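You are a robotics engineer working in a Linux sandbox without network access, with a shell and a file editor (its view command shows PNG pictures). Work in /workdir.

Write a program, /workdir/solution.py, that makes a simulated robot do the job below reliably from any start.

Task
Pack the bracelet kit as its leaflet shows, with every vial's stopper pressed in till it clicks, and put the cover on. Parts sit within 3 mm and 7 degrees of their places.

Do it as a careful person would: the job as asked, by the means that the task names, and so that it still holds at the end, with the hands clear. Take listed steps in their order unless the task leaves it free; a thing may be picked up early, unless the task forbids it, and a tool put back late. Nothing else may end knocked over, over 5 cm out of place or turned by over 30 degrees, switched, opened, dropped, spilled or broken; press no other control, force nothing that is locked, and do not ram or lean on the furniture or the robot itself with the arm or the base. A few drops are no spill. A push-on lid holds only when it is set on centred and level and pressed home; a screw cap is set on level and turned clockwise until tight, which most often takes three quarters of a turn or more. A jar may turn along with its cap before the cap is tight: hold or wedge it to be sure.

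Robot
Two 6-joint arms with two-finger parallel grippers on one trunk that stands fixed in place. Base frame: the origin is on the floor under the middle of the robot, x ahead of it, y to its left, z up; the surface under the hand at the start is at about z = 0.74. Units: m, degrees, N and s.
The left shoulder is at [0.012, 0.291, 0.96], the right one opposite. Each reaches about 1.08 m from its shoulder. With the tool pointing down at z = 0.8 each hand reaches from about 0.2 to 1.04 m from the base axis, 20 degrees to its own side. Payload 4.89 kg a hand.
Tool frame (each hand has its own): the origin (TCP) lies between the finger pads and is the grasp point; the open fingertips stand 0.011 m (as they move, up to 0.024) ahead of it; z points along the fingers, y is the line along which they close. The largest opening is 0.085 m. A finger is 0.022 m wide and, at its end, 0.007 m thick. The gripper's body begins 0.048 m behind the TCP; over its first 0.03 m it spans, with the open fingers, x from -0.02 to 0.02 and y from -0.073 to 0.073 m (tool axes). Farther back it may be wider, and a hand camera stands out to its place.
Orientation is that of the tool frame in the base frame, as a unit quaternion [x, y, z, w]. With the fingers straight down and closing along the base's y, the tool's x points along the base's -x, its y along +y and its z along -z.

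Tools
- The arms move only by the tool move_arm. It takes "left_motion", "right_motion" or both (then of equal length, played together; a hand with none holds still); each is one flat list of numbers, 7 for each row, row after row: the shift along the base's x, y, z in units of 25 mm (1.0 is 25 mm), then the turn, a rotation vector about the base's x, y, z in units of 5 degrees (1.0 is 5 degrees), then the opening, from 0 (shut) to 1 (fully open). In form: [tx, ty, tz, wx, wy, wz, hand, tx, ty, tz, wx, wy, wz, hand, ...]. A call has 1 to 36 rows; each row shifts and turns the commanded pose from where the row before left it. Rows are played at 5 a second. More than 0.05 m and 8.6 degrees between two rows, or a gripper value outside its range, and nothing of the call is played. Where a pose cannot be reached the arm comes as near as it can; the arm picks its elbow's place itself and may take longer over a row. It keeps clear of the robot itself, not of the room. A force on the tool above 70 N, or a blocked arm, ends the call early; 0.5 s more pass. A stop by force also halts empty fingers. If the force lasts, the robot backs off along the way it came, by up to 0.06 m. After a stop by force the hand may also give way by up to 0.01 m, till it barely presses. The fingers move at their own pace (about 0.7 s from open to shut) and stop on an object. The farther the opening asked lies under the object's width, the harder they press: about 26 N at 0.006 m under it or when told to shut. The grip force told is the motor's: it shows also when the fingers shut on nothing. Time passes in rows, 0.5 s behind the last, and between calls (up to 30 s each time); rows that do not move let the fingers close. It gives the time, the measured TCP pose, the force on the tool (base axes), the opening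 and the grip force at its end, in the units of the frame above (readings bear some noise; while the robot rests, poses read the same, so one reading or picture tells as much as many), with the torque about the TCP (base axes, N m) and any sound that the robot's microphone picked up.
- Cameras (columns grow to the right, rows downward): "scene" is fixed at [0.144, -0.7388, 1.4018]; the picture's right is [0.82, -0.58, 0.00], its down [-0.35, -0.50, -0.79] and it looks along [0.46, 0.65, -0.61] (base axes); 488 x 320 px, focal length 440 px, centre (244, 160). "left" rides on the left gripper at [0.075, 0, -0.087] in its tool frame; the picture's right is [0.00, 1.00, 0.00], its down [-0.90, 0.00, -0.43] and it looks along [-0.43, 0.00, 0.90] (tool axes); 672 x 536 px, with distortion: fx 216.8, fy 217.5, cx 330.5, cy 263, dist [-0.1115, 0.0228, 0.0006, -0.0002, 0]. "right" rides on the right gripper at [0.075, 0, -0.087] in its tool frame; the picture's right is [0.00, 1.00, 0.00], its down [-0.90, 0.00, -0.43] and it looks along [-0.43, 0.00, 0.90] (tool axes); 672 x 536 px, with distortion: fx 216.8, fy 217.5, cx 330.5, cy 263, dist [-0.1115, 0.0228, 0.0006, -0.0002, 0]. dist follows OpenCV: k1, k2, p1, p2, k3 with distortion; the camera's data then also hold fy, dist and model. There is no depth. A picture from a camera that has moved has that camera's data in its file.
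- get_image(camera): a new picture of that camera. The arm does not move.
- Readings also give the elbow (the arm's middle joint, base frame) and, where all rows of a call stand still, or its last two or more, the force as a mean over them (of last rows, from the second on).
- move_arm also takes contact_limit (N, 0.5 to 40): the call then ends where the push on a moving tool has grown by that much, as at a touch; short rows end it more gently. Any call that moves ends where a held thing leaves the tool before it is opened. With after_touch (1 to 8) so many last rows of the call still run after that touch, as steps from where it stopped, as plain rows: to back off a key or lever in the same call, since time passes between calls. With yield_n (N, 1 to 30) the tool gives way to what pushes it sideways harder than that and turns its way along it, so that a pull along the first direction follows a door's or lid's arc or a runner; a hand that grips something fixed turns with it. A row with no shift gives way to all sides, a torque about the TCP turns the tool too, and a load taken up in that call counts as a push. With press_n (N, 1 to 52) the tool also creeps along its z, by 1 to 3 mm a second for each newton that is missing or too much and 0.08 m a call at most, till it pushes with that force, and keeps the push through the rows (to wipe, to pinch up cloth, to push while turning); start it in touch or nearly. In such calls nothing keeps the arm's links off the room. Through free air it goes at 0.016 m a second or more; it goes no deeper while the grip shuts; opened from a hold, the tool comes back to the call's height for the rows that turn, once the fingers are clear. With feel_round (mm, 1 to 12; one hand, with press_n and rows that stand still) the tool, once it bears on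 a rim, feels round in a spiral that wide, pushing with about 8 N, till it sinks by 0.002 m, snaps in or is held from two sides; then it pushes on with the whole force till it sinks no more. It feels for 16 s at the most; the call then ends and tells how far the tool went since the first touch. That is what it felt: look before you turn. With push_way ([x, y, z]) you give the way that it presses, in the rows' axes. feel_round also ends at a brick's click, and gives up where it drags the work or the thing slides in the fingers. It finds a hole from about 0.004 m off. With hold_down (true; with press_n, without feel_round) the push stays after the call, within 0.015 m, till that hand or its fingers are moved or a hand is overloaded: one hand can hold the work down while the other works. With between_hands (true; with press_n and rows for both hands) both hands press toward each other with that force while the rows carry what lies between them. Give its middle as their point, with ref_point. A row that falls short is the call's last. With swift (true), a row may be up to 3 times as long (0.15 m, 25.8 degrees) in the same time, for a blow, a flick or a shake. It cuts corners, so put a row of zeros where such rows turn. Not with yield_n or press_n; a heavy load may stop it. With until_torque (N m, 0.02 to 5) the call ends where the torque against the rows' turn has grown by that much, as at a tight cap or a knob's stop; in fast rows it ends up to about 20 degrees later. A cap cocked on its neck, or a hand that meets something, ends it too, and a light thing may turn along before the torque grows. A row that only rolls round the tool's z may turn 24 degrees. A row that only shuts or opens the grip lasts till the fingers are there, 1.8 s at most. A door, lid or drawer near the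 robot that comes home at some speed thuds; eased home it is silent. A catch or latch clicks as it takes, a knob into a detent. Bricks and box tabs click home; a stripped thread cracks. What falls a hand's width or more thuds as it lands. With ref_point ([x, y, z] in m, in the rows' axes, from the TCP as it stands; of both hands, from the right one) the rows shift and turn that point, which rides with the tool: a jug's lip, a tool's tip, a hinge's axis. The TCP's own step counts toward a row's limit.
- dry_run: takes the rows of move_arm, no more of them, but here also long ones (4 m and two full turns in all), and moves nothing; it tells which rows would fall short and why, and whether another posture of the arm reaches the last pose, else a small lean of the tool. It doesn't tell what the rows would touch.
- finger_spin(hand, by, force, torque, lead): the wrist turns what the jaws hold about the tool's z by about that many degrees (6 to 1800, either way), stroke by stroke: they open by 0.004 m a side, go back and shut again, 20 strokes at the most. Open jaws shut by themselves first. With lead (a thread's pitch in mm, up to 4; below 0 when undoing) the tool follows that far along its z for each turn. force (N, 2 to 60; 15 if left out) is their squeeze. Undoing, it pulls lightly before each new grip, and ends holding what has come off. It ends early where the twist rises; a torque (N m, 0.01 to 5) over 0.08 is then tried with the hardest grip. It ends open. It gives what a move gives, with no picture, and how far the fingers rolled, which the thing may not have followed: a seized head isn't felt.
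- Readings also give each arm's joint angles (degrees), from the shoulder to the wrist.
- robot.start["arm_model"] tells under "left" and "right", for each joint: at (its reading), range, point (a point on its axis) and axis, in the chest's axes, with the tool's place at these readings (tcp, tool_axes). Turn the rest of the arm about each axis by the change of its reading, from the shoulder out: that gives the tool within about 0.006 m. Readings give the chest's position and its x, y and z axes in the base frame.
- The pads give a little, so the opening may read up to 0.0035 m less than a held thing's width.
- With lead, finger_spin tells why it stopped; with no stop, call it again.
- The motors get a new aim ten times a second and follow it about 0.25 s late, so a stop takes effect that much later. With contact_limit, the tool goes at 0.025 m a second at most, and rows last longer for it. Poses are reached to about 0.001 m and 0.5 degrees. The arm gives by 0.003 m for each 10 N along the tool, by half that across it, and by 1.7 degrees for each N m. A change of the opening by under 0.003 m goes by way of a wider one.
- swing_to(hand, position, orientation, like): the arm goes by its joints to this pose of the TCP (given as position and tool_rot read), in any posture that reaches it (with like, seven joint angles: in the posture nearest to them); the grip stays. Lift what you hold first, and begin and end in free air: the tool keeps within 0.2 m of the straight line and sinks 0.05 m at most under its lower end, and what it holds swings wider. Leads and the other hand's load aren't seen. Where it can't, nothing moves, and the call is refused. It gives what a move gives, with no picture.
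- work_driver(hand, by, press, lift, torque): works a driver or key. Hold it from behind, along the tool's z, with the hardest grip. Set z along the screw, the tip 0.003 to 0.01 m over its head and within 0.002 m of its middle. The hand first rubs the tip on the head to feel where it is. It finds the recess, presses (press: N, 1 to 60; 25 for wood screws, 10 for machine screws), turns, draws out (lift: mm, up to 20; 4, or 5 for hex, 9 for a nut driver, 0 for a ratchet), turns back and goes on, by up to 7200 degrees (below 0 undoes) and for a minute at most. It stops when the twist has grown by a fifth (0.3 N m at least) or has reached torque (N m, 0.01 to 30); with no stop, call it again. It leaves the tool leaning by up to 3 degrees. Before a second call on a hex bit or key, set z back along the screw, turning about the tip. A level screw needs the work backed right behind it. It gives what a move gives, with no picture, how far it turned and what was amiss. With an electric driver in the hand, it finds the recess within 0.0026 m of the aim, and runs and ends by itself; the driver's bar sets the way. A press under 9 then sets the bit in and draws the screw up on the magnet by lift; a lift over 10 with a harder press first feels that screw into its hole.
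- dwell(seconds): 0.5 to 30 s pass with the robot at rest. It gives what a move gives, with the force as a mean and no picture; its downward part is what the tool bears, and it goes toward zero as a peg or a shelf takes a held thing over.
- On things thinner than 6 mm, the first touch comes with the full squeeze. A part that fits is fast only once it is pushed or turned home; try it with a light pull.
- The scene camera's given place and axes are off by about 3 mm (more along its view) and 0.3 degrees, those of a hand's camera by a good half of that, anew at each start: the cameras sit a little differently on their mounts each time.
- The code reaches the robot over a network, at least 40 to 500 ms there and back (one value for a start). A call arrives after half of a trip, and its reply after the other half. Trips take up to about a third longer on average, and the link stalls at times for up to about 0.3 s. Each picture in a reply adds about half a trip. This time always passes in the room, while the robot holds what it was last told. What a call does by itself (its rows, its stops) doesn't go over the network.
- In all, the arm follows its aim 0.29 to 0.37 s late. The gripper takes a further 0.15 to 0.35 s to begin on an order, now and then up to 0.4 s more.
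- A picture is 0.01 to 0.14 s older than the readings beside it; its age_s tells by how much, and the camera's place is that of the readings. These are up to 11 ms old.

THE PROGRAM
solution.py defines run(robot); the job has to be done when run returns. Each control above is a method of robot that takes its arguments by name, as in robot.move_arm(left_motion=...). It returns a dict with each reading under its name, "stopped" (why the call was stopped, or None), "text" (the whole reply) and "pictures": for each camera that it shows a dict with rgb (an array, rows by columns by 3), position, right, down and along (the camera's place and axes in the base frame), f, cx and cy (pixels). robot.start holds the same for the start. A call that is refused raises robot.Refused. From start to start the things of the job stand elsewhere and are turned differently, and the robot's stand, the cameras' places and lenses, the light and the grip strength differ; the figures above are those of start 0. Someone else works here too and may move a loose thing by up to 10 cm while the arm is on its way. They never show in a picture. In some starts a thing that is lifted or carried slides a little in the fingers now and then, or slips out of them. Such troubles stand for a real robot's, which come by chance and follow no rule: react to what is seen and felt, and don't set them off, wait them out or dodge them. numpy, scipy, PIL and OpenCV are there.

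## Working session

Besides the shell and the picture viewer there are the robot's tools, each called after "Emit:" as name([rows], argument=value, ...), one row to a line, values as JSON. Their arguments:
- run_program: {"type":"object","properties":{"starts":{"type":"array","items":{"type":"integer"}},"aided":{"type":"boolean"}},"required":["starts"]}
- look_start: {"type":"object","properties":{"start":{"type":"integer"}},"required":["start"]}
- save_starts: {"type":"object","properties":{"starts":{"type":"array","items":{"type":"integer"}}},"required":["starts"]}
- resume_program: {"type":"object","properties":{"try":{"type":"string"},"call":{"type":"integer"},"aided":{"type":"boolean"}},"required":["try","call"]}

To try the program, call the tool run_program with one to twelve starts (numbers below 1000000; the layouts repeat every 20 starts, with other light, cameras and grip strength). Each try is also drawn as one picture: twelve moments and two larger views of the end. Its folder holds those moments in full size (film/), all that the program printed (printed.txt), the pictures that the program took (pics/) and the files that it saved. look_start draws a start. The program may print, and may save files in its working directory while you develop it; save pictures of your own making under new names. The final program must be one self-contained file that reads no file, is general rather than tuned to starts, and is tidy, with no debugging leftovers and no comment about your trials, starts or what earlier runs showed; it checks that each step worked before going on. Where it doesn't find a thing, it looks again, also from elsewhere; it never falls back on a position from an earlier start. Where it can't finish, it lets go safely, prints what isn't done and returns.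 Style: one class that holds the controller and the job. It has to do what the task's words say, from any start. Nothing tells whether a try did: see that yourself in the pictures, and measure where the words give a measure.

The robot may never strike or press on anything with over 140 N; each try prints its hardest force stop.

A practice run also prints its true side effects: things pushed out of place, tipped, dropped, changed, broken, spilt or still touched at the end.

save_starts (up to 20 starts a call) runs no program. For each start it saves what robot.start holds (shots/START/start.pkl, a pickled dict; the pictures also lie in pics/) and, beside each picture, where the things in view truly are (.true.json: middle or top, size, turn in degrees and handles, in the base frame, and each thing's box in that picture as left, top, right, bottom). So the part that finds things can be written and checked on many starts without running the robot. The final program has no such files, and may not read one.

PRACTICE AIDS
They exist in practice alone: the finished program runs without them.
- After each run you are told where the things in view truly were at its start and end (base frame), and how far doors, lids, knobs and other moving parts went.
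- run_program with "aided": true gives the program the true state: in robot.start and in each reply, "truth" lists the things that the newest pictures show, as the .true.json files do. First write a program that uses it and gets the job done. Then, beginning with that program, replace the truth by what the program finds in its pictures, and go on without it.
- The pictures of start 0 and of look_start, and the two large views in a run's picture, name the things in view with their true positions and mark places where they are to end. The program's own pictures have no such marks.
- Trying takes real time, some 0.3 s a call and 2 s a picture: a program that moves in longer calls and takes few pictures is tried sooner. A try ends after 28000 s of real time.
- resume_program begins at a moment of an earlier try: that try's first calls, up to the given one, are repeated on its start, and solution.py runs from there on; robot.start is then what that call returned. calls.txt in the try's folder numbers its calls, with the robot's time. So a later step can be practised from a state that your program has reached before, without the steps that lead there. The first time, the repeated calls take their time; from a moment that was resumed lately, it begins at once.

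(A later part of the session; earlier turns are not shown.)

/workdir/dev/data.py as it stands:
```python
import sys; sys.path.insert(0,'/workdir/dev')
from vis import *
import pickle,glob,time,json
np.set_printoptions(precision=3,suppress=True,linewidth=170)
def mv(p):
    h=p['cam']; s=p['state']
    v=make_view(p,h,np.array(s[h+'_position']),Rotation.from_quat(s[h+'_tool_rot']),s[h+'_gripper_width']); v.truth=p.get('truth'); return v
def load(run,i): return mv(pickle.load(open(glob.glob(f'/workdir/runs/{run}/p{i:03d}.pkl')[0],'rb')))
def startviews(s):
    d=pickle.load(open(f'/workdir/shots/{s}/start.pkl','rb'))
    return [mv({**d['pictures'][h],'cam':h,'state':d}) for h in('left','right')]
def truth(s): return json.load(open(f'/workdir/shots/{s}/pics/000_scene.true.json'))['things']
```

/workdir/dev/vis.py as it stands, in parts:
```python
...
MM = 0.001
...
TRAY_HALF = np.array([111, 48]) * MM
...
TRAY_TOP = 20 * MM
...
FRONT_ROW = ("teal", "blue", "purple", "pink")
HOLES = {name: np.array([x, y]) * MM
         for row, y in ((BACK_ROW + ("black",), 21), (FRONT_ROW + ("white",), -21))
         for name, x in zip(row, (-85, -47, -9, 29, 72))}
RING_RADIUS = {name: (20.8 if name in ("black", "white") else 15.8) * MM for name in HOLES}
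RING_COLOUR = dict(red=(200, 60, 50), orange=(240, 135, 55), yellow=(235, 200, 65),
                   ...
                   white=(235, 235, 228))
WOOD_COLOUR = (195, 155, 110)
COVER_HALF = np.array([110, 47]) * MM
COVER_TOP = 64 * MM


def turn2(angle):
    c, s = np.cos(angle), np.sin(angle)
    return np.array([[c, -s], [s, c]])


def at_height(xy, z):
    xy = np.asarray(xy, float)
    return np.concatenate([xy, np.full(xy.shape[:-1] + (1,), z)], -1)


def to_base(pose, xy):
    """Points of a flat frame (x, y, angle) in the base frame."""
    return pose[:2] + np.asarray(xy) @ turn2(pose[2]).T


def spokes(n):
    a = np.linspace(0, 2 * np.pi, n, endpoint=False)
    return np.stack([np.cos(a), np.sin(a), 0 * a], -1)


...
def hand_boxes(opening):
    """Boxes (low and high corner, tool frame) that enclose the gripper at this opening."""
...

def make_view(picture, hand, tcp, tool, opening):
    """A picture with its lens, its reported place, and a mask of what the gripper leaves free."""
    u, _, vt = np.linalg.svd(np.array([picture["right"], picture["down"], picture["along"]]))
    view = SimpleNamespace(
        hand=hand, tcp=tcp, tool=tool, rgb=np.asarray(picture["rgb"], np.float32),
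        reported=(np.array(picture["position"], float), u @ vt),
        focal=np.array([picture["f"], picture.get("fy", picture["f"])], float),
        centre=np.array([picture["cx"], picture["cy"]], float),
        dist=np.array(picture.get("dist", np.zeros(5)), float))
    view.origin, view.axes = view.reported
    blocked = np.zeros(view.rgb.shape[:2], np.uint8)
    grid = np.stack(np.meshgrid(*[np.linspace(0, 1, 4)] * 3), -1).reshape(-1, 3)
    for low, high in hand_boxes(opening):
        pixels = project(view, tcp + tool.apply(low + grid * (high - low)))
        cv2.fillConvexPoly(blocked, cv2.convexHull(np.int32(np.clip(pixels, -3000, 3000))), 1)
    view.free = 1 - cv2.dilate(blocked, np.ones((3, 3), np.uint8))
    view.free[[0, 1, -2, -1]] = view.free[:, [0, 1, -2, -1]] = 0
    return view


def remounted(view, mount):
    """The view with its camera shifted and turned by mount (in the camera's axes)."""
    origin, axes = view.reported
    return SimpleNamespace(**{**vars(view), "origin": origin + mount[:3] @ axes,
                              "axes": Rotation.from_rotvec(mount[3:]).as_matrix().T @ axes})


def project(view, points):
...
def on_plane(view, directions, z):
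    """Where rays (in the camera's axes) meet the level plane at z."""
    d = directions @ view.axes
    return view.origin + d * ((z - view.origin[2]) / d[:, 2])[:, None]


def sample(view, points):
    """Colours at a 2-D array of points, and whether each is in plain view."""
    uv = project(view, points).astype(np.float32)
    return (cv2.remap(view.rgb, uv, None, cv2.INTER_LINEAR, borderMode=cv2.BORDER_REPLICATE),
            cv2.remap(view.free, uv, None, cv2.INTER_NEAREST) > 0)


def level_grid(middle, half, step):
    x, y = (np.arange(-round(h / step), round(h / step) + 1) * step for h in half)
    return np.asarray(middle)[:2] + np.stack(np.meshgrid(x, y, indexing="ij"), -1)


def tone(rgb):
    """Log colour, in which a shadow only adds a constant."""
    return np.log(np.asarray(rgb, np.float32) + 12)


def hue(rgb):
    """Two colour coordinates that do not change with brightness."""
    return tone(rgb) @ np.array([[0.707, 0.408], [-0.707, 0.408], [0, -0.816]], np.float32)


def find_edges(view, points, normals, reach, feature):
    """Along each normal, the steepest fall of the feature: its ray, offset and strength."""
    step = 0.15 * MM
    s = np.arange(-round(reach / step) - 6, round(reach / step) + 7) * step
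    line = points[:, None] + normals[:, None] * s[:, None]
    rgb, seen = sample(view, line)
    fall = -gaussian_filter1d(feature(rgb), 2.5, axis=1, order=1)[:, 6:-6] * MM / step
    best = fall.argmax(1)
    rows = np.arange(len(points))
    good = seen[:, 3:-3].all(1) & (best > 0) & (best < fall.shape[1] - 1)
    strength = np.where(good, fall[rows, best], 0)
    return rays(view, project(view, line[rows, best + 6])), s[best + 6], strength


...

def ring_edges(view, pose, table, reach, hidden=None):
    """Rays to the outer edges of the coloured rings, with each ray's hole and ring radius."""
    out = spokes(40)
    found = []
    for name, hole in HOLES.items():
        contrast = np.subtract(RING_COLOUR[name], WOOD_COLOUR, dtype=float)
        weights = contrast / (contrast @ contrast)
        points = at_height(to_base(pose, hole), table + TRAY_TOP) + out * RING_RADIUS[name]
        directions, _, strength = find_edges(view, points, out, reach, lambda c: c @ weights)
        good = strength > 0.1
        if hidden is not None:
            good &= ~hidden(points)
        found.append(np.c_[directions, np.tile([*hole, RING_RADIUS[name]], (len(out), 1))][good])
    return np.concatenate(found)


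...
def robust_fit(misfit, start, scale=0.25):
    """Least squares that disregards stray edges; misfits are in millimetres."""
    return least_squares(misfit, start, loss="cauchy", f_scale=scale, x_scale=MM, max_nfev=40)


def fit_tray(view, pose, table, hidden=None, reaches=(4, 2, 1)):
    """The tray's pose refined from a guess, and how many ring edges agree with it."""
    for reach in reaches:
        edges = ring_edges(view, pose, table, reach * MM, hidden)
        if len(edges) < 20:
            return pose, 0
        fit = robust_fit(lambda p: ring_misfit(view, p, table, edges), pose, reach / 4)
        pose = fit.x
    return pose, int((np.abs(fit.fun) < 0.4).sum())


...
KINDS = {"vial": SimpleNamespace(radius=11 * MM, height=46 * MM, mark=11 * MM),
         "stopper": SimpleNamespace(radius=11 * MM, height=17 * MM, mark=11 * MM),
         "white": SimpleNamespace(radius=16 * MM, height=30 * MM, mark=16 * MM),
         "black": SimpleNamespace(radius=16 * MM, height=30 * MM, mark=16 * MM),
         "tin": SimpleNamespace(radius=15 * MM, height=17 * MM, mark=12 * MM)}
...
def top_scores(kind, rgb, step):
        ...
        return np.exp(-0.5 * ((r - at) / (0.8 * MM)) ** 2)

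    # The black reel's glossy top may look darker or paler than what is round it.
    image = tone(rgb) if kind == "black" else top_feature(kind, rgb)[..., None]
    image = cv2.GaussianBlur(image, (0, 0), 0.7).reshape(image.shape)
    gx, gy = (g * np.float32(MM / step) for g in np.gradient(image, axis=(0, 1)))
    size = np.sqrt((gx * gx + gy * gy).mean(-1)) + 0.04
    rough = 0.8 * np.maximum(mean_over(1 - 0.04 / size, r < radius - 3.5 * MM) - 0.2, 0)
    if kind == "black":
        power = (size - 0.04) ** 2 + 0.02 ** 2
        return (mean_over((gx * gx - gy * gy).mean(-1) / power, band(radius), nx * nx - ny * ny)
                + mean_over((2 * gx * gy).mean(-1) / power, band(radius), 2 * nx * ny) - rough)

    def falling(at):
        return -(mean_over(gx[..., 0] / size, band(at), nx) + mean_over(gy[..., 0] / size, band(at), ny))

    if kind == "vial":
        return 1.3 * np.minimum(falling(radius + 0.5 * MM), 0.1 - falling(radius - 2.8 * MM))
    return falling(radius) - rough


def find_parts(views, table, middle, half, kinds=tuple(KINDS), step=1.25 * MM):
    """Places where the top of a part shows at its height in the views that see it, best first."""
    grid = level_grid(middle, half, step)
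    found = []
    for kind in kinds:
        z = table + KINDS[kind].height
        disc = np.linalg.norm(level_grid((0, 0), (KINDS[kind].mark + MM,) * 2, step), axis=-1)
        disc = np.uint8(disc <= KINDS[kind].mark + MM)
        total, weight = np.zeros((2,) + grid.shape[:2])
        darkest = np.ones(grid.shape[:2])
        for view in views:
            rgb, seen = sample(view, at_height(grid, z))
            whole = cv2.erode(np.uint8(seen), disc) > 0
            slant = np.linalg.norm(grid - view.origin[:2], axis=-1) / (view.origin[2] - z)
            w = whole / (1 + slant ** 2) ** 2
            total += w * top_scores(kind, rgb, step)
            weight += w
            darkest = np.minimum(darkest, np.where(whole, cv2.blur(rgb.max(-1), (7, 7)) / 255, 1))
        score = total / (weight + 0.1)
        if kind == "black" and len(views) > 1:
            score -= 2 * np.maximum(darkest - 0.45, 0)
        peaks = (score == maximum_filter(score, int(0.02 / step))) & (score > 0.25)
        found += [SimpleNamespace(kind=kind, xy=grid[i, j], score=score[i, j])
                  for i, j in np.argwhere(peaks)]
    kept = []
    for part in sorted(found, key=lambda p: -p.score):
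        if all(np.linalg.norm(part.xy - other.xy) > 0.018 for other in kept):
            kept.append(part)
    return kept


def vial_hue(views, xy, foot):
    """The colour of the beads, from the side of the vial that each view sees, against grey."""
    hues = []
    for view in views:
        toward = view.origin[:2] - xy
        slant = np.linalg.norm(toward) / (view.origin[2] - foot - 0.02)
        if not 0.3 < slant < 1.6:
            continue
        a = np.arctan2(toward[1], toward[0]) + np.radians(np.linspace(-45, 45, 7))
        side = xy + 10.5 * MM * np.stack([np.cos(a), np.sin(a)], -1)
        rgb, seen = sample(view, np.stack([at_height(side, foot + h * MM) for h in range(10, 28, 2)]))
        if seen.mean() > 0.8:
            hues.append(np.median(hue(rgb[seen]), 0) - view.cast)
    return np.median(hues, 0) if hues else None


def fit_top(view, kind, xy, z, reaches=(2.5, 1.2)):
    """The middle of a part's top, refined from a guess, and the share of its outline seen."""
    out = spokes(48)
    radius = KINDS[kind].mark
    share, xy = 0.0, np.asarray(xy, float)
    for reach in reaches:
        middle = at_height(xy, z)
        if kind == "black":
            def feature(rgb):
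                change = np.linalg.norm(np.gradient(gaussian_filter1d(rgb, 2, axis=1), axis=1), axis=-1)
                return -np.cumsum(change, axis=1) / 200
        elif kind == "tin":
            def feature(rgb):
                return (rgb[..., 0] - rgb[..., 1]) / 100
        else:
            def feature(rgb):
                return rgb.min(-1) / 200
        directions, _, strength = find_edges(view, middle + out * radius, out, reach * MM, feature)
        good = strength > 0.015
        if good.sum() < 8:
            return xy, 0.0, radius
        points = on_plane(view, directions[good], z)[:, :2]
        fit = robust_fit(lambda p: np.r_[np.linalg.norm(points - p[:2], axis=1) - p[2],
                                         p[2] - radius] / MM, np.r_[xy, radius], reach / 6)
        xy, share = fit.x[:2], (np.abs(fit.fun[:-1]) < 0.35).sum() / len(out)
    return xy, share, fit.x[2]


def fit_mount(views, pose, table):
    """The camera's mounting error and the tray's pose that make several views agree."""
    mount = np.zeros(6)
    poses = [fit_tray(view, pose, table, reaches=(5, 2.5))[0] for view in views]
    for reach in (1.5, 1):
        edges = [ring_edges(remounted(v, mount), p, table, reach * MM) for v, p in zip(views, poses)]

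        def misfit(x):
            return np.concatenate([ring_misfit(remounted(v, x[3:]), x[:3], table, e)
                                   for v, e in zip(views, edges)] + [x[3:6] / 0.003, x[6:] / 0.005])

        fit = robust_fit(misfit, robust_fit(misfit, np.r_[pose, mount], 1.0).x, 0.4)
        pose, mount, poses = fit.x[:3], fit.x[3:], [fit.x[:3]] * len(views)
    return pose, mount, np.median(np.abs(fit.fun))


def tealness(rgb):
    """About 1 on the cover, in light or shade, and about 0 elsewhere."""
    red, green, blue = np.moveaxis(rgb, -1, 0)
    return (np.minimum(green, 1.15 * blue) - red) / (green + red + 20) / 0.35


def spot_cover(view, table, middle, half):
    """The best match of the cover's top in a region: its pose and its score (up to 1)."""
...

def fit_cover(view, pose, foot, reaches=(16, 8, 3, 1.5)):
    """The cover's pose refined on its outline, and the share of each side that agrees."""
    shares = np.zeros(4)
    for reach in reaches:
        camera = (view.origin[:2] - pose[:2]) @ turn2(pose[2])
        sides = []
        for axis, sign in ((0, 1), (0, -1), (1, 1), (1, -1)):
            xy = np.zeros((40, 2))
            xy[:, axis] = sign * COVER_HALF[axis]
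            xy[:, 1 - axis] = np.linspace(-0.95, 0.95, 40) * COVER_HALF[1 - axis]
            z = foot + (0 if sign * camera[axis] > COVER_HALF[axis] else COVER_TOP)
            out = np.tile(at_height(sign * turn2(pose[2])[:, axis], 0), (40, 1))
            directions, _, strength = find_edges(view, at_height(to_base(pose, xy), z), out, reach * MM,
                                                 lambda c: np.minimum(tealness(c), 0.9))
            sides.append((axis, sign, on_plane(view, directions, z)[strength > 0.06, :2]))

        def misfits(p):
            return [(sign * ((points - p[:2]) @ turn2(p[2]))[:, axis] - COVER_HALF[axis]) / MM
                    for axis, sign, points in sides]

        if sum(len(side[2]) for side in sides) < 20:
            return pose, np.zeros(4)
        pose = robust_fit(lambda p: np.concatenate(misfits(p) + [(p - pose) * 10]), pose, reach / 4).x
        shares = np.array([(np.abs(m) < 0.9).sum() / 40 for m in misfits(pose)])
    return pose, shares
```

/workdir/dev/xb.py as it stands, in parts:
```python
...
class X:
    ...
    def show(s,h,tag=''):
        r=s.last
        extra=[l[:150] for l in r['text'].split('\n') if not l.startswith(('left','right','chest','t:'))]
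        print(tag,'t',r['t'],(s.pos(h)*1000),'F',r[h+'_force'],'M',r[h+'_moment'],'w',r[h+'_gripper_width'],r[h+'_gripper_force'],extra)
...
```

View /workdir/v/m.png

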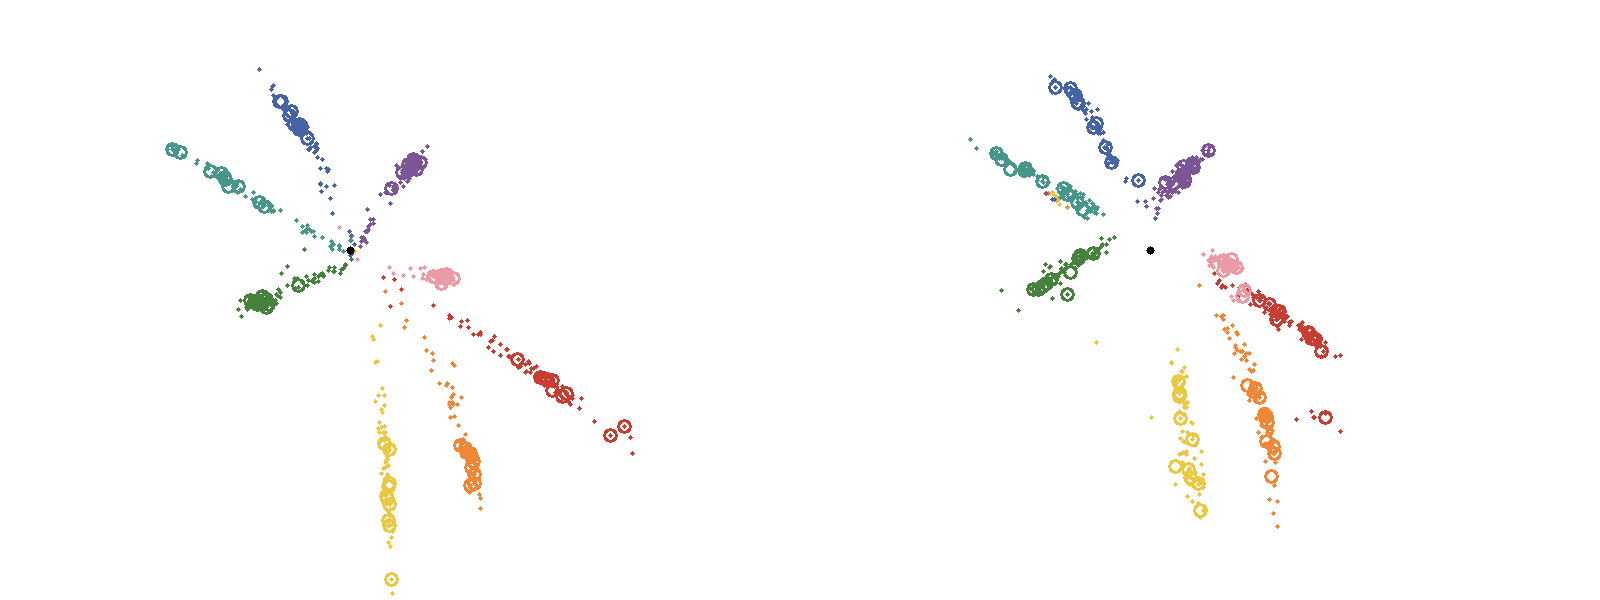

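```bash
cd /workdir/dev && cat > t12.py <<'E'
from data import *
M=pickle.load(open('mounts.pkl','rb'))
rows=[]
for s in range(10):
    V=[remounted(load(f'005_start{s}',i),M[s,'left' if i<8 else 'right']) for i in range(16)]; T=M[s,'tray']
    for o in (0,8):
        W=[np.median(sample(v,at_height(to_base(T,np.c_[np.linspace(-.09,.04,30),np.zeros(30)]),0.76)[None])[0][0],0) for v in V[o+4:o+8]]
        for v in V[o:o+8]: v.gain=np.median(W,0)/WOOD_COLOUR
    o=''; row=[]
    for n in ('white','black','tin'):
        t=[t for t in truth(s) if n in t['name']][0]; xy=np.array(t['centre'][:2]); top=[];sd=[];cr=[]
        for v in V:
            rgb,seen=sample(v,at_height(level_grid(xy,(0.008,0.008),0.002),0.77))
            if not seen.all(): continue
            toward=v.origin[:2]-xy; slant=np.linalg.norm(toward)/(v.origin[2]-0.76)
            top.append(np.median(rgb/v.gain)); u=project(v,at_height(xy,0.755)); cr.append((abs(slant-0.6),cv2.resize(cv2.getRectSubPix(v.rgb,(56,56),tuple(map(float,u))),None,fx=1.6,fy=1.6,interpolation=cv2.INTER_CUBIC)))
            if slant>0.3:
                a=np.arctan2(toward[1],toward[0])+np.radians(np.linspace(-45,45,7)); p=xy+15*MM*np.stack([np.cos(a),np.sin(a)],-1)
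                rgb,seen=sample(v,np.stack([at_height(p,0.74+h*MM) for h in range(8,24,2)])); sd.append(np.median(rgb/v.gain))
        if n!='tin': o+=f' | {n} top {np.percentile(top,[0,50,100]).round()} side {np.percentile(sd,[0,50,100]).round()}'
        cr.sort(key=lambda c:c[0]); row+= [c[1] for c in (cr*3)[:3]]
    print(s,o); rows.append(np.hstack(row))
cv2.imwrite('/workdir/v/m.png',np.clip(np.hstack([np.vstack(rows[:5]),np.vstack(rows[5:])])[:,:,::-1],0,255).astype(np.uint8))
E
python3 t12.py
```

```text
0  | white top [254. 259. 260.] side [161. 166. 171.] | black top [31. 43. 57.] side [ 28.  40. 148.]
1  | white top [114. 226. 259.] side [105. 158. 209.] | black top [52. 76. 87.] side [12. 16. 28.]
2  | white top [249. 262. 275.] side [ 60.  75. 140.] | black top [52. 53. 76.] side [23. 31. 39.]
3  | white top [138. 226. 266.] side [113. 169. 214.] | black top [29. 47. 80.] side [20. 30. 36.]
4  | white top [248. 251. 252.] side [143. 144. 145.] | black top [40. 48. 59.] side [12. 38. 45.]
5  | white top [251. 267. 278.] side [ 64.  73. 144.] | black top [ 36.  49. 125.] side [13. 34. 45.]
6  | white top [217. 234. 253.] side [ 69.  83. 119.] | black top [ 54.  74. 163.] side [15. 18. 35.]
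7  | white top [235. 245. 265.] side [ 66.  78. 165.] | black top [ 80.  90. 186.] side [14. 15. 30.]
8  | white top [ 89. 205. 215.] side [ 67. 140. 190.] | black top [ 46.  72. 156.] side [11. 14. 22.]
9  | white top [167. 225. 256.] side [ 89. 138. 163.] | black top [58. 96. 99.] side [21. 21. 21.]
```

View /workdir/v/m.png

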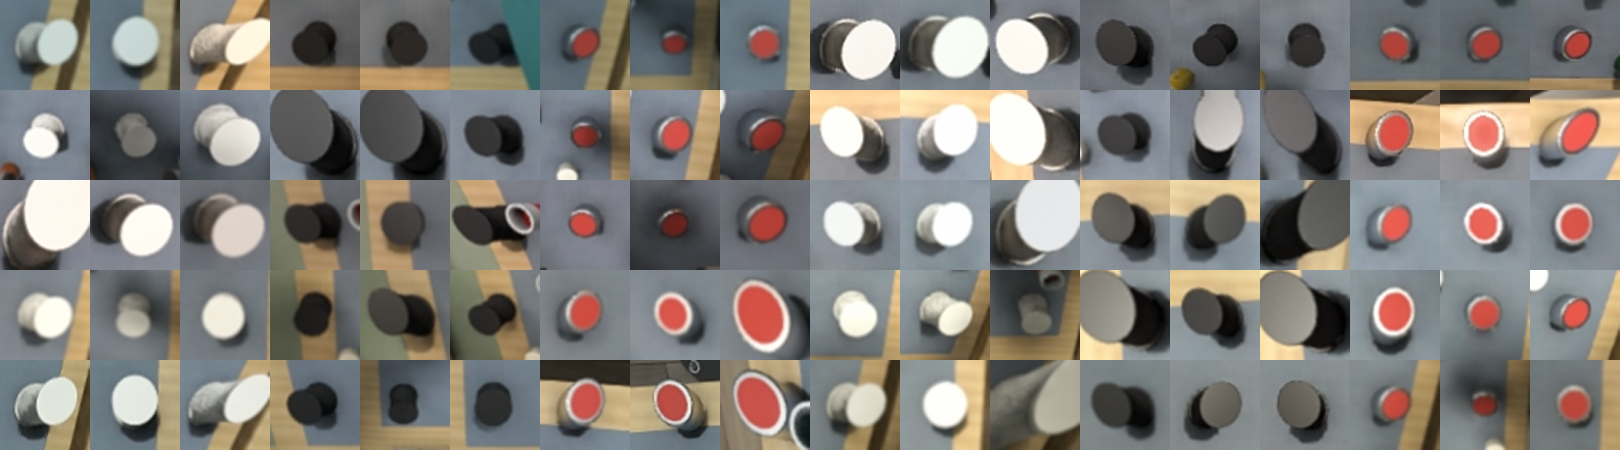

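```bash
cd /workdir && df -h . | tail -1; du -sh runs; ls runs/008_start0/pics | head -8; cat runs/008_start0/pics/$(ls runs/008_start0/pics | sed -n 7p) | head -c 700; echo; head -12 runs/008_start0/calls.txt | cut -c1-220; grep -m3 -n "stopped\|heard" runs/00[78]_start0/printed.txt | cut -c1-420
```

```text
/dev/vda        252G  1.9G   80G   3% /
457M	runs
000_left.json
000_left.png
000_right.json
000_right.png
000_scene.json
000_scene.png
005_right.json
005_right.png
{"position": [0.5138, -0.1149, 0.963], "right": [-0.9841, 0.1777, 0.0025], "down": [0.1613, 0.8874, 0.4318], "along": [0.0744, 0.4254, -0.9019], "f": 216.8, "cx": 330.5, "cy": 263.0, "fy": 217.5, "dist": [-0.1115, 0.0228, 0.0006, -0.0002, 0], "model": "radial", "age_s": 0.04}
1 3.3 s move_arm
2 7.2 s move_arm
3 11.3 s move_arm
4 11.4 s get_image
5 14.7 s move_arm
6 14.8 s get_image
7 16.5 s move_arm
8 16.5 s get_image
9 19.9 s move_arm
10 19.9 s get_image
11 20.9 s move_arm
12 23.8 s move_arm
runs/007_start0/printed.txt:14:in t 72.9 [501.1 -61.1 798.9] F [0.3, 0.5, -0.1] M [-0.03, 0.01, 0.0] w 0.0219 26.5 ["stopped in row 8 (right hand): the force on the tool changed by as much as was asked; the commanded pose now lies on the row's line, as far along as t"]
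runs/007_start0/printed.txt:38:push -7.3 t 141.7 [501.3 -61.1 815.4] F [-0.7, -1.0, 3.0] M [-0.06, 0.04, 0.01] w 0.0217 25.7 ['heard: snap']
runs/007_start0/printed.txt:43:top 0.8010 t 155.4 [500.9 -60.9 825. ] F [0.9, 0.0, 0.4] M [-0.01, 0.03, -0.03] w 0.0 16.2 ["stopped in row 6 (right hand): the force on the tool changed by as much as was asked; the commanded pose now lies on the row's line, as far along as t"]
runs/008_start0/printed.txt:21:feel [-0.74  0.67] 15.1 t 78.4 [500.  -60.3 799.2] F [0.0, -0.9, 1.7] M [0.01, 0.02, 0.0] w 0.0214 25.7 ['the right tool went since the first touch: [-0.0017, -0.0002, -0.0148]', 'stopped in row 11 (right hand): it sank and bears again, or is held from two sides; the commanded pose is now the measured one']
runs/008_start0/printed.txt:65:foot 0.7569 t 242.4 [521.5 -70.8 847.1] F [-0.5, -0.2, 0.1] M [-0.01, 0.02, 0.02] w 0.0216 25.9 ["stopped in row 4 (right hand): the force on the tool changed by as much as was asked; the commanded pose now lies on the row's line, as far along as t"]
```

```bash
cd /workdir/dev && python3 - <<'E'
s=open('vis.py').read()
def cut(a,b):
    i=s.index(a); j=s.index(b,i) if b else len(s); return s[i:j]
s=s.replace(cut('def make_view','def remounted'),'''def corners(low, high):
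    """Points spread over a box."""
    return low + np.stack(np.meshgrid(*[np.linspace(0, 1, 4)] * 3), -1).reshape(-1, 3) * (high - low)


def cylinder(xy, radius, foot, top):
    return np.concatenate([at_height(xy, z) + radius * spokes(16) for z in (foot, top)])


def make_view(picture, tcp, tool, opening):
    """A picture with its lens, its reported place, and a mask of what the gripper leaves free."""
    u, _, vt = np.linalg.svd(np.array([picture["right"], picture["down"], picture["along"]]))
    view = SimpleNamespace(
        rgb=np.asarray(picture["rgb"], np.float32), gain=np.ones(3),
        reported=(np.array(picture["position"], float), u @ vt),
        focal=np.array([picture["f"], picture.get("fy", picture["f"])], float),
        centre=np.array([picture["cx"], picture["cy"]], float),
        dist=np.array(picture.get("dist", np.zeros(5)), float))
    view.origin, view.axes = view.reported
    view.free = np.pad(np.ones(np.subtract(view.rgb.shape[:2], 4), np.uint8), 2)
    return masked(view, [tcp + tool.apply(corners(*box)) for box in hand_boxes(opening)])


def masked(view, solids):
    """The view without what these convex solids, each given by points, hide."""
    blocked = np.zeros_like(view.free)
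    for points in solids:
        pixels = np.int32(np.clip(project(view, points), -3000, 3000).round())
        cv2.fillConvexPoly(blocked, cv2.convexHull(pixels), 1)
    return SimpleNamespace(**{**vars(view), "free": view.free & ~cv2.dilate(blocked, None)})


''')
s=s.replace("def ring_edges(view, pose, table, reach, hidden=None):","def ring_edges(view, pose, table, reach):")
s=s.replace("""        if hidden is not None:
            good &= ~hidden(points)
""","")
s=s.replace("def fit_tray(view, pose, table, hidden=None, reaches=(4, 2, 1)):","def fit_tray(view, pose, table, reaches=(4, 2, 1)):").replace("reach * MM, hidden)","reach * MM)")
s=s.replace(cut('def vial_hue','def fit_top'),'''def bead_hue(views, xy, foot):
    """The colour of a vial's beads, seen through its mouth in the views with the least glare."""
    disc = level_grid((0, 0), (7 * MM, 7 * MM), MM).reshape(-1, 2)
    beads = xy + disc[np.linalg.norm(disc, axis=1) < 7.2 * MM]
    level, top = foot + BEAD_LEVEL, foot + KINDS["vial"].height
    hues = []
    for view in views:
        mouth = beads + (view.origin[:2] - beads) * (top - level) / (view.origin[2] - level)
        rgb, seen = sample(view, at_height(beads, level)[None])
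        seen = seen[0] & (np.linalg.norm(mouth - xy, axis=1) < 6.8 * MM)
        if seen.sum() > 15:
            hues.append(hue(np.median(rgb[0][seen], 0) / view.gain))
    hues.sort(key=lambda h: -np.linalg.norm(h))
    return np.median(hues[:(len(hues) + 1) // 2], 0) if hues else np.zeros(2)


def hue_misfit(seen, colour):
    """How unlike the beads of that colour a hue is; under 3 for a match."""
    ratio = (complex(*seen) + 1e-6) / complex(*BEAD_HUE[colour])
    return np.hypot(np.angle(ratio, deg=True) / 7, np.log(abs(ratio)) / 0.4)


def reel_colour(views, xy, foot):
    """Black or white, by how bright the reel's top and wound side look."""
    brightness = []
    for view in views:
        toward = view.origin[:2] - xy
        points = [at_height(level_grid(xy, (8 * MM, 8 * MM), 2 * MM), foot + KINDS["white"].height)]
        if np.linalg.norm(toward) > 0.3 * (view.origin[2] - foot):
            side = xy + 15 * MM * toward / np.linalg.norm(toward)
            points.append(np.array([[at_height(side, foot + h * MM) for h in range(8, 24)]]))
        for rgb, seen in (sample(view, p) for p in points):
            if seen.all():
                brightness.append(tone(np.median(rgb / view.gain)))
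    return "white" if brightness and np.mean(brightness) > tone(90) else "black"


def colour_gain(views, pose, table):
    """A camera's brightness and colour cast, from the wood along the tray's middle."""
    line = at_height(to_base(pose, np.linspace((-0.09, 0), (0.04, 0), 30)), table + TRAY_TOP)
    samples = [sample(view, line[None]) for view in views]
    return np.median(np.concatenate([rgb[seen] for rgb, seen in samples]), 0) / WOOD_COLOUR


''')
s=s.replace("""        if all(np.linalg.norm(part.xy - other.xy) > 0.018 for other in kept):
            kept.append(part)""","""        if all(np.linalg.norm(part.xy - other.xy) > 0.018 for other in kept):
            kept.append(part)
            if part.kind in REELS:
                part.kind = reel_colour(views, part.xy, table)""")
s=s.replace("""        darkest = np.ones(grid.shape[:2])
""","").replace("""            darkest = np.minimum(darkest, np.where(whole, cv2.blur(rgb.max(-1), (7, 7)) / 255, 1))
""","").replace("""        if kind == "black" and len(views) > 1:
            score -= 2 * np.maximum(darkest - 0.45, 0)
""","")
s=s.replace('WOOD_COLOUR = (195, 155, 110)\n','''WOOD_COLOUR = (195, 155, 110)
BEAD_HUE = dict(red=(0.68, 0.44), orange=(0.40, 0.70), yellow=(0.13, 0.80), green=(-0.30, 0.17),
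                teal=(-0.42, -0.24), blue=(-0.18, -0.42), purple=(0.21, -0.29), pink=(0.31, 0.09))
BEAD_LEVEL = 36 * MM
''').replace('HOLES = {name','REELS = ("white", "black")\nHOLES = {name').replace('if name in ("black", "white") else','if name in REELS else')
s=s.replace(cut('''        if kind == "black":
            def feature''','        good = strength > 0.015'),'''        directions, _, strength = find_edges(view, middle + out * radius, out, reach * MM, feature)
''').replace('''    share, xy = 0.0, np.asarray(xy, float)
''','''    feature = {"black": any_change, "tin": lambda rgb: (rgb[..., 0] - rgb[..., 1]) / 100}.get(
        kind, lambda rgb: rgb.min(-1) / 200)
    share, xy = 0.0, np.asarray(xy, float)
''')
s=s.replace('def find_edges','''def any_change(rgb):
    """A feature that falls along each line wherever the colour changes."""
    slope = np.gradient(gaussian_filter1d(rgb, 2, axis=1), axis=1)
    return -np.cumsum(np.linalg.norm(slope, axis=-1), axis=1) / 200


def find_edges''')
s=s.replace(cut('def fit_cover',None),'''def fit_cover(view, pose, top, reaches=(12, 6, 3, 1.5)):
    """The cover's pose refined on the edges of its top, and the share of each that agrees."""
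    shares = np.zeros(4)
    for reach in reaches:
        camera = (view.origin[:2] - pose[:2]) @ turn2(pose[2])
        sides = []
        for axis, sign in ((0, 1), (0, -1), (1, 1), (1, -1)):
            xy = np.zeros((40, 2))
            xy[:, axis] = sign * COVER_HALF[axis]
            xy[:, 1 - axis] = np.linspace(-0.95, 0.95, 40) * COVER_HALF[1 - axis]
            out = np.tile(at_height(sign * turn2(pose[2])[:, axis], 0), (40, 1))
            wall_shows = sign * camera[axis] > COVER_HALF[axis]
            feature = any_change if wall_shows or reach < 4 else lambda c: np.minimum(tealness(c), 0.9)
            directions, _, strength = find_edges(view, at_height(to_base(pose, xy), top), out,
                                                 reach * MM, feature)
            good = (strength > 0.012) & (not wall_shows or reach < 2)
            sides.append((axis, sign, on_plane(view, directions, top)[good, :2]))

        def misfits(p):
            return [(sign * ((points - p[:2]) @ turn2(p[2]))[:, axis] - COVER_HALF[axis]) / MM
                    for axis, sign, points in sides]

        if sum(len(side[2]) for side in sides) < 20:
            return pose, np.zeros(4)
        pose = robust_fit(lambda p: np.concatenate(misfits(p) + [(p - pose) * 10]), pose, reach / 4).x
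        shares = np.array([(np.abs(m) < 0.8).sum() / 40 for m in misfits(pose)])
    return pose, shares
''')
s=s.replace("COVER_HALF = np.array([110, 47]) * MM","COVER_HALF = np.array([109.8, 46.8]) * MM")
open('vis.py','w').write(s)
d=open('data.py').read().replace("make_view(p,h,","make_view(p,"); open('data.py','w').write(d)
E
cat > t3.py <<'E'
from data import *
M=pickle.load(open('mounts.pkl','rb'))
N={'vial':8,'stopper':8,'white':1,'black':1,'tin':1}
for s in range(10):
    V=[remounted(load(f'005_start{s}',i),M[s,'left' if i<8 else 'right']) for i in range(16)]; T=M[s,'tray']
    for o in (0,8):
        g=colour_gain(V[o+4:o+8],T,0.74)
        for v in V[o:o+8]: v.gain=g
    W=[V[i] for i in (0,1,2,3,8,9,10,11)]
    t0=time.time(); F=find_parts(W,0.74,T[:2],(0.3,0.45))
    F=[f for f in F if (np.abs((f.xy-T[:2])@turn2(T[2]))>TRAY_HALF).any()]
    tr=truth(s); err=max(min([np.linalg.norm(f.xy-t['centre'][:2]) for f in F if f.kind in t['name']and f.score>.4]+[1]) for t in tr if 'kit' not in t['name'])
    hm=[(hue_misfit(h:=bead_hue(W,np.array(t['centre'][:2]),0.74),n:=t['name'].split()[0]),min(hue_misfit(h,c) for c in BEAD_HUE if c!=n)) for t in tr if 'bead' in t['name']]
    t=[t for t in tr if 'cover' in t['name']][0]; o=''
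    for i in (2,10):
        p,sc=spot_cover(V[i],0.74,T[:2],(0.3,0.4)); q,sh=fit_cover(V[i],p,0.804)
        o+=' | %.2f %s %.1f %s'%(sc,((q[:2]-t['centre'][:2])*1000).round(1),(np.degrees(q[2])-t['yaw']+90)%180-90,(sh*10).astype(int))
    print(s,round(time.time()-t0,1),round(err*1000,1),' | '.join(k+' '+' '.join('%.2f'%f.score for f in [f for f in F if f.kind==k][max(0,n-2):n+2]) for k,n in N.items()),'hue %.1f %.1f'%(max(h[0] for h in hm),min(h[1] for h in hm)),'\n    ',o)
E
python3 t3.py
```

```text
0 4.0 2.4 vial 0.64 0.60 | stopper 0.74 0.72 0.32 0.29 | white 0.87 0.34 0.31 | black 0.64 | tin 0.66 hue 0.7 2.9 
      | 0.86 [-1.  -0.2] 0.5 [8 8 4 9] | 0.79 [-1.6  0.3] 0.3 [10 10  5 10]
1 4.0 1.6 vial 0.70 0.67 | stopper 0.73 0.71 0.31 0.29 | white 0.86 0.33 0.31 | black 0.76 | tin 0.70 hue 0.4 2.9 
      | 0.89 [0.1 0.2] 0.2 [ 9 10 10  8] | 0.89 [0.4 1. ] -0.1 [ 9  9 10 10]
2 3.8 2.9 vial 0.66 0.62 | stopper 0.71 0.69 0.31 0.28 | white 0.90 0.36 0.33 | black 0.71 | tin 0.72 hue 0.5 2.9 
      | 0.87 [-1.  -0.8] -0.2 [ 9  9  9 10] | 0.88 [-2.  -0.2] -0.2 [10 10  7  8]
3 4.0 1.8 vial 0.62 0.57 | stopper 0.68 0.56 0.30 0.28 | white 0.88 0.35 0.29 | black 0.75 | tin 0.64 hue 0.9 2.9 
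      | 0.87 [-0.5 -0.1] 0.2 [7 9 8 9] | 0.87 [-1.1 -1.1] 0.3 [ 9 10  6 10]
4 3.8 2.7 vial 0.65 0.65 | stopper 0.76 0.71 0.32 0.28 | white 0.86 0.33 0.29 | black 0.74 0.26 0.25 | tin 0.65 hue 0.4 2.7 
      | 0.89 [-0.5 -0.7] -0.1 [ 9 10  4  9] | 0.89 [-1.8 -0.8] -0.1 [9 8 4 9]
5 3.8 1.6 vial 0.67 0.66 | stopper 0.72 0.71 0.28 0.27 | white 0.86 0.29 0.26 | black 0.68 | tin 0.69 hue 0.5 3.0 
      | 0.90 [-0.6  0.6] 0.5 [10 10  4 10] | 0.90 [-0.6  1.5] 0.4 [10 10  4  9]
6 3.7 1.7 vial 0.63 0.51 | stopper 0.72 0.71 0.29 0.25 | white 0.79 0.33 0.26 | black 0.72 | tin 0.57 hue 0.5 2.8 
      | 0.77 [-0.4 -0.2] 0.5 [ 7 10  4  9] | 0.84 [-1.  -0.1] 0.3 [ 9 10  4  8]
7 3.7 1.6 vial 0.64 0.62 | stopper 0.70 0.68 0.31 0.29 | white 0.90 0.32 0.29 | black 0.73 | tin 0.69 hue 0.3 2.9 
      | 0.90 [-0.9 -0.4] 0.2 [10  8  6  9] | 0.90 [14.8 49.7] 0.8 [ 9 10  4  8]
8 3.6 2.8 vial 0.62 0.56 | stopper 0.71 0.70 0.29 0.28 | white 0.78 0.33 0.29 | black 0.72 0.28 0.26 | tin 0.72 hue 0.8 2.9 
      | 0.88 [ 7.1 -0.7] 0.0 [ 9  9  0 10] | 0.86 [ 6.8 -0.5] -0.1 [ 9  9  0 10]
9 3.6 94.5 vial 0.58 0.33 | stopper 0.68 0.58 0.32 0.31 | white 0.86 0.33 | black 0.77 | tin 0.66 hue 0.4 2.7 
      | 0.91 [0.6 0.3] 0.4 [ 9 10  4  8] | 0.90 [ 1.2 -0.8] 0.4 [10  9  7  9]
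```

```bash
cd /workdir/dev && python3 - <<'E'
s=open('vis.py').read()
def cut(a,b):
    i=s.index(a); j=s.index(b,i) if b else len(s); return s[i:j]
s=s.replace("""        return 1.3 * np.minimum(falling(radius + 0.5 * MM), 0.1 - falling(radius - 2.8 * MM))
""","""        ring = 1.3 * np.minimum(falling(radius + 0.5 * MM), 0.1 - falling(radius - 2.8 * MM))
        glare = 0.55 * falling(radius + 0.5 * MM) * (cv2.blur(rgb.min(-1), (5, 5)) > 170)
        return np.maximum(ring, glare)
""")
s=s.replace(cut('def fit_cover',None),'''def square_cover(view, pose, top):
    """A rough pose of the cover, shifted and turned to where opposite edges of its top both show."""
    step, reach = 0.5 * MM, 24
    xy = level_grid((0, 0), COVER_HALF + reach * step, step)
    best = (-1.0, pose)
    for angle in pose[2] + np.radians(np.arange(-4, 4.1, 0.5)):
        rgb, seen = sample(view, at_height(to_base(np.r_[pose[:2], angle], xy), top))
        image = cv2.GaussianBlur(tone(rgb), (0, 0), 1)
        total, shift = 0.0, np.zeros(2)
        for axis in (0, 1):
            slope = np.minimum(np.linalg.norm(np.gradient(image, axis=axis), axis=-1), 0.04) * seen
            profile = np.moveaxis(slope, axis, 0)[:, reach:-reach].mean(1)
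            both = gaussian_filter1d(profile[:2 * reach + 1] + profile[-2 * reach - 1:], 1)
            total, shift[axis] = total + both.max(), (both.argmax() - reach) * step
        if total > best[0]:
            best = (total, np.r_[to_base(np.r_[pose[:2], angle], shift), angle])
    return best[1]


def fit_cover(view, pose, top):
    """The cover's pose refined on the edges of its top, and the share of each that agrees."""
    pose = square_cover(view, pose, top)
    for reach in (2.5, 1.3):
        sides = []
        for axis, sign in ((0, 1), (0, -1), (1, 1), (1, -1)):
            xy = np.zeros((40, 2))
            xy[:, axis] = sign * COVER_HALF[axis]
            xy[:, 1 - axis] = np.linspace(-0.95, 0.95, 40) * COVER_HALF[1 - axis]
            out = np.tile(at_height(sign * turn2(pose[2])[:, axis], 0), (40, 1))
            directions, _, strength = find_edges(view, at_height(to_base(pose, xy), top), out,
                                                 reach * MM, any_change)
            sides.append((axis, sign, on_plane(view, directions, top)[strength > 0.012, :2]))

        def misfits(p):
            return [(sign * ((points - p[:2]) @ turn2(p[2]))[:, axis] - COVER_HALF[axis]) / MM
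                    for axis, sign, points in sides]

        pose = robust_fit(lambda p: np.concatenate(misfits(p) + [(p - pose) * 10]), pose, reach / 4).x
    return pose, np.array([(np.abs(m) < 0.8).sum() / 40 for m in misfits(pose)])
''')
open('vis.py','w').write(s)
E
python3 t3.py; cat > t6.py <<'E'
from data import *
def ld(run,i):
    p=pickle.load(open(glob.glob(f'/workdir/runs/{run}/p{i:03d}.pkl')[0],'rb')); return remounted(mv(p),p['mount'])
for i in (18,19,20,21):
    t0=time.time(); p,sh=fit_cover(ld('008_start0',i),np.array([0.695,-0.085,np.radians(90)]),0.804); print(p*[1000,1000,57.3],sh,time.time()-t0)
E
python3 t6.py
```

```text
0 4.7 2.4 vial 0.64 0.63 | stopper 0.74 0.72 0.32 0.29 | white 0.87 0.34 0.31 | black 0.64 | tin 0.66 hue 0.7 2.9 
      | 0.86 [-1.  -0.2] 0.5 [ 8  8  4 10] | 0.79 [-1.6  0.3] 0.3 [10 10  6 10]
1 4.6 1.6 vial 0.70 0.67 | stopper 0.73 0.71 0.31 0.29 | white 0.86 0.33 0.31 | black 0.76 | tin 0.70 hue 0.4 2.9 
      | 0.89 [0.1 0.2] 0.2 [ 9 10 10  8] | 0.89 [0.4 1. ] -0.1 [ 9  9 10 10]
2 4.3 2.9 vial 0.66 0.62 | stopper 0.71 0.69 0.31 0.28 | white 0.90 0.36 0.33 | black 0.71 | tin 0.72 hue 0.5 2.9 
      | 0.87 [-1.  -0.8] -0.2 [ 9  9 10 10] | 0.88 [-1.9 -0.2] -0.2 [10 10  7  8]
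3 4.4 1.8 vial 0.62 0.57 | stopper 0.68 0.56 0.30 0.28 | white 0.88 0.35 0.29 | black 0.75 | tin 0.64 hue 0.9 2.9 
      | 0.87 [-0.5 -0.1] 0.1 [7 9 8 9] | 0.87 [-1.1 -1.1] 0.3 [ 9 10  5 10]
4 4.4 2.7 vial 0.65 0.65 | stopper 0.76 0.71 0.32 0.28 | white 0.86 0.33 0.29 | black 0.74 0.26 0.25 | tin 0.65 hue 0.4 2.7 
      | 0.89 [-0.5 -0.8] -0.1 [ 9 10  4 10] | 0.89 [-1.8 -0.8] -0.2 [ 9  9  4 10]
5 4.7 1.6 vial 0.67 0.66 | stopper 0.72 0.71 0.28 0.27 | white 0.86 0.29 0.26 | black 0.68 | tin 0.69 hue 0.5 3.0 
      | 0.90 [-0.6  0.6] 0.5 [10 10  4 10] | 0.90 [-0.6  1.5] 0.4 [10 10  4 10]
6 4.4 1.7 vial 0.63 0.53 | stopper 0.72 0.71 0.29 0.25 | white 0.79 0.33 0.26 | black 0.72 | tin 0.57 hue 0.5 2.8 
      | 0.77 [-0.4 -0.1] 0.5 [ 7 10  5  9] | 0.84 [-1.  -0.1] 0.3 [ 9 10  4  8]
7 4.3 1.6 vial 0.64 0.62 | stopper 0.70 0.68 0.31 0.29 | white 0.90 0.32 0.29 | black 0.73 | tin 0.69 hue 0.3 2.9 
      | 0.90 [-0.9 -0.4] 0.2 [10  7  7  9] | 0.90 [14.8 49.8] 0.8 [ 8 10  4  8]
8 4.4 2.8 vial 0.62 0.58 | stopper 0.71 0.70 0.29 0.28 | white 0.78 0.33 0.29 | black 0.72 0.28 0.26 | tin 0.72 hue 0.8 2.9 
      | 0.88 [-1.5 -0.7] -0.3 [10 10  4  8] | 0.86 [-2.3 -0.4] -0.4 [ 9 10  7  8]
9 4.3 1.6 vial 0.58 0.43 | stopper 0.68 0.58 0.32 0.31 | white 0.86 0.33 | black 0.77 | tin 0.66 hue 0.4 2.7 
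      | 0.91 [0.7 0.3] 0.4 [10 10  4  9] | 0.90 [ 1.2 -0.8] 0.4 [10  9  8  9]
[689.712 -80.106  92.348] [0.975 1.    1.    1.   ] 0.25569844245910645
[689.57  -80.214  92.356] [1.    1.    0.95  0.525] 0.24527859687805176
[689.825 -79.835  92.406] [1.    1.    0.9   0.225] 0.2569425106048584
[689.92  -80.407  92.425] [1.    1.    0.9   0.175] 0.2569119930267334
```

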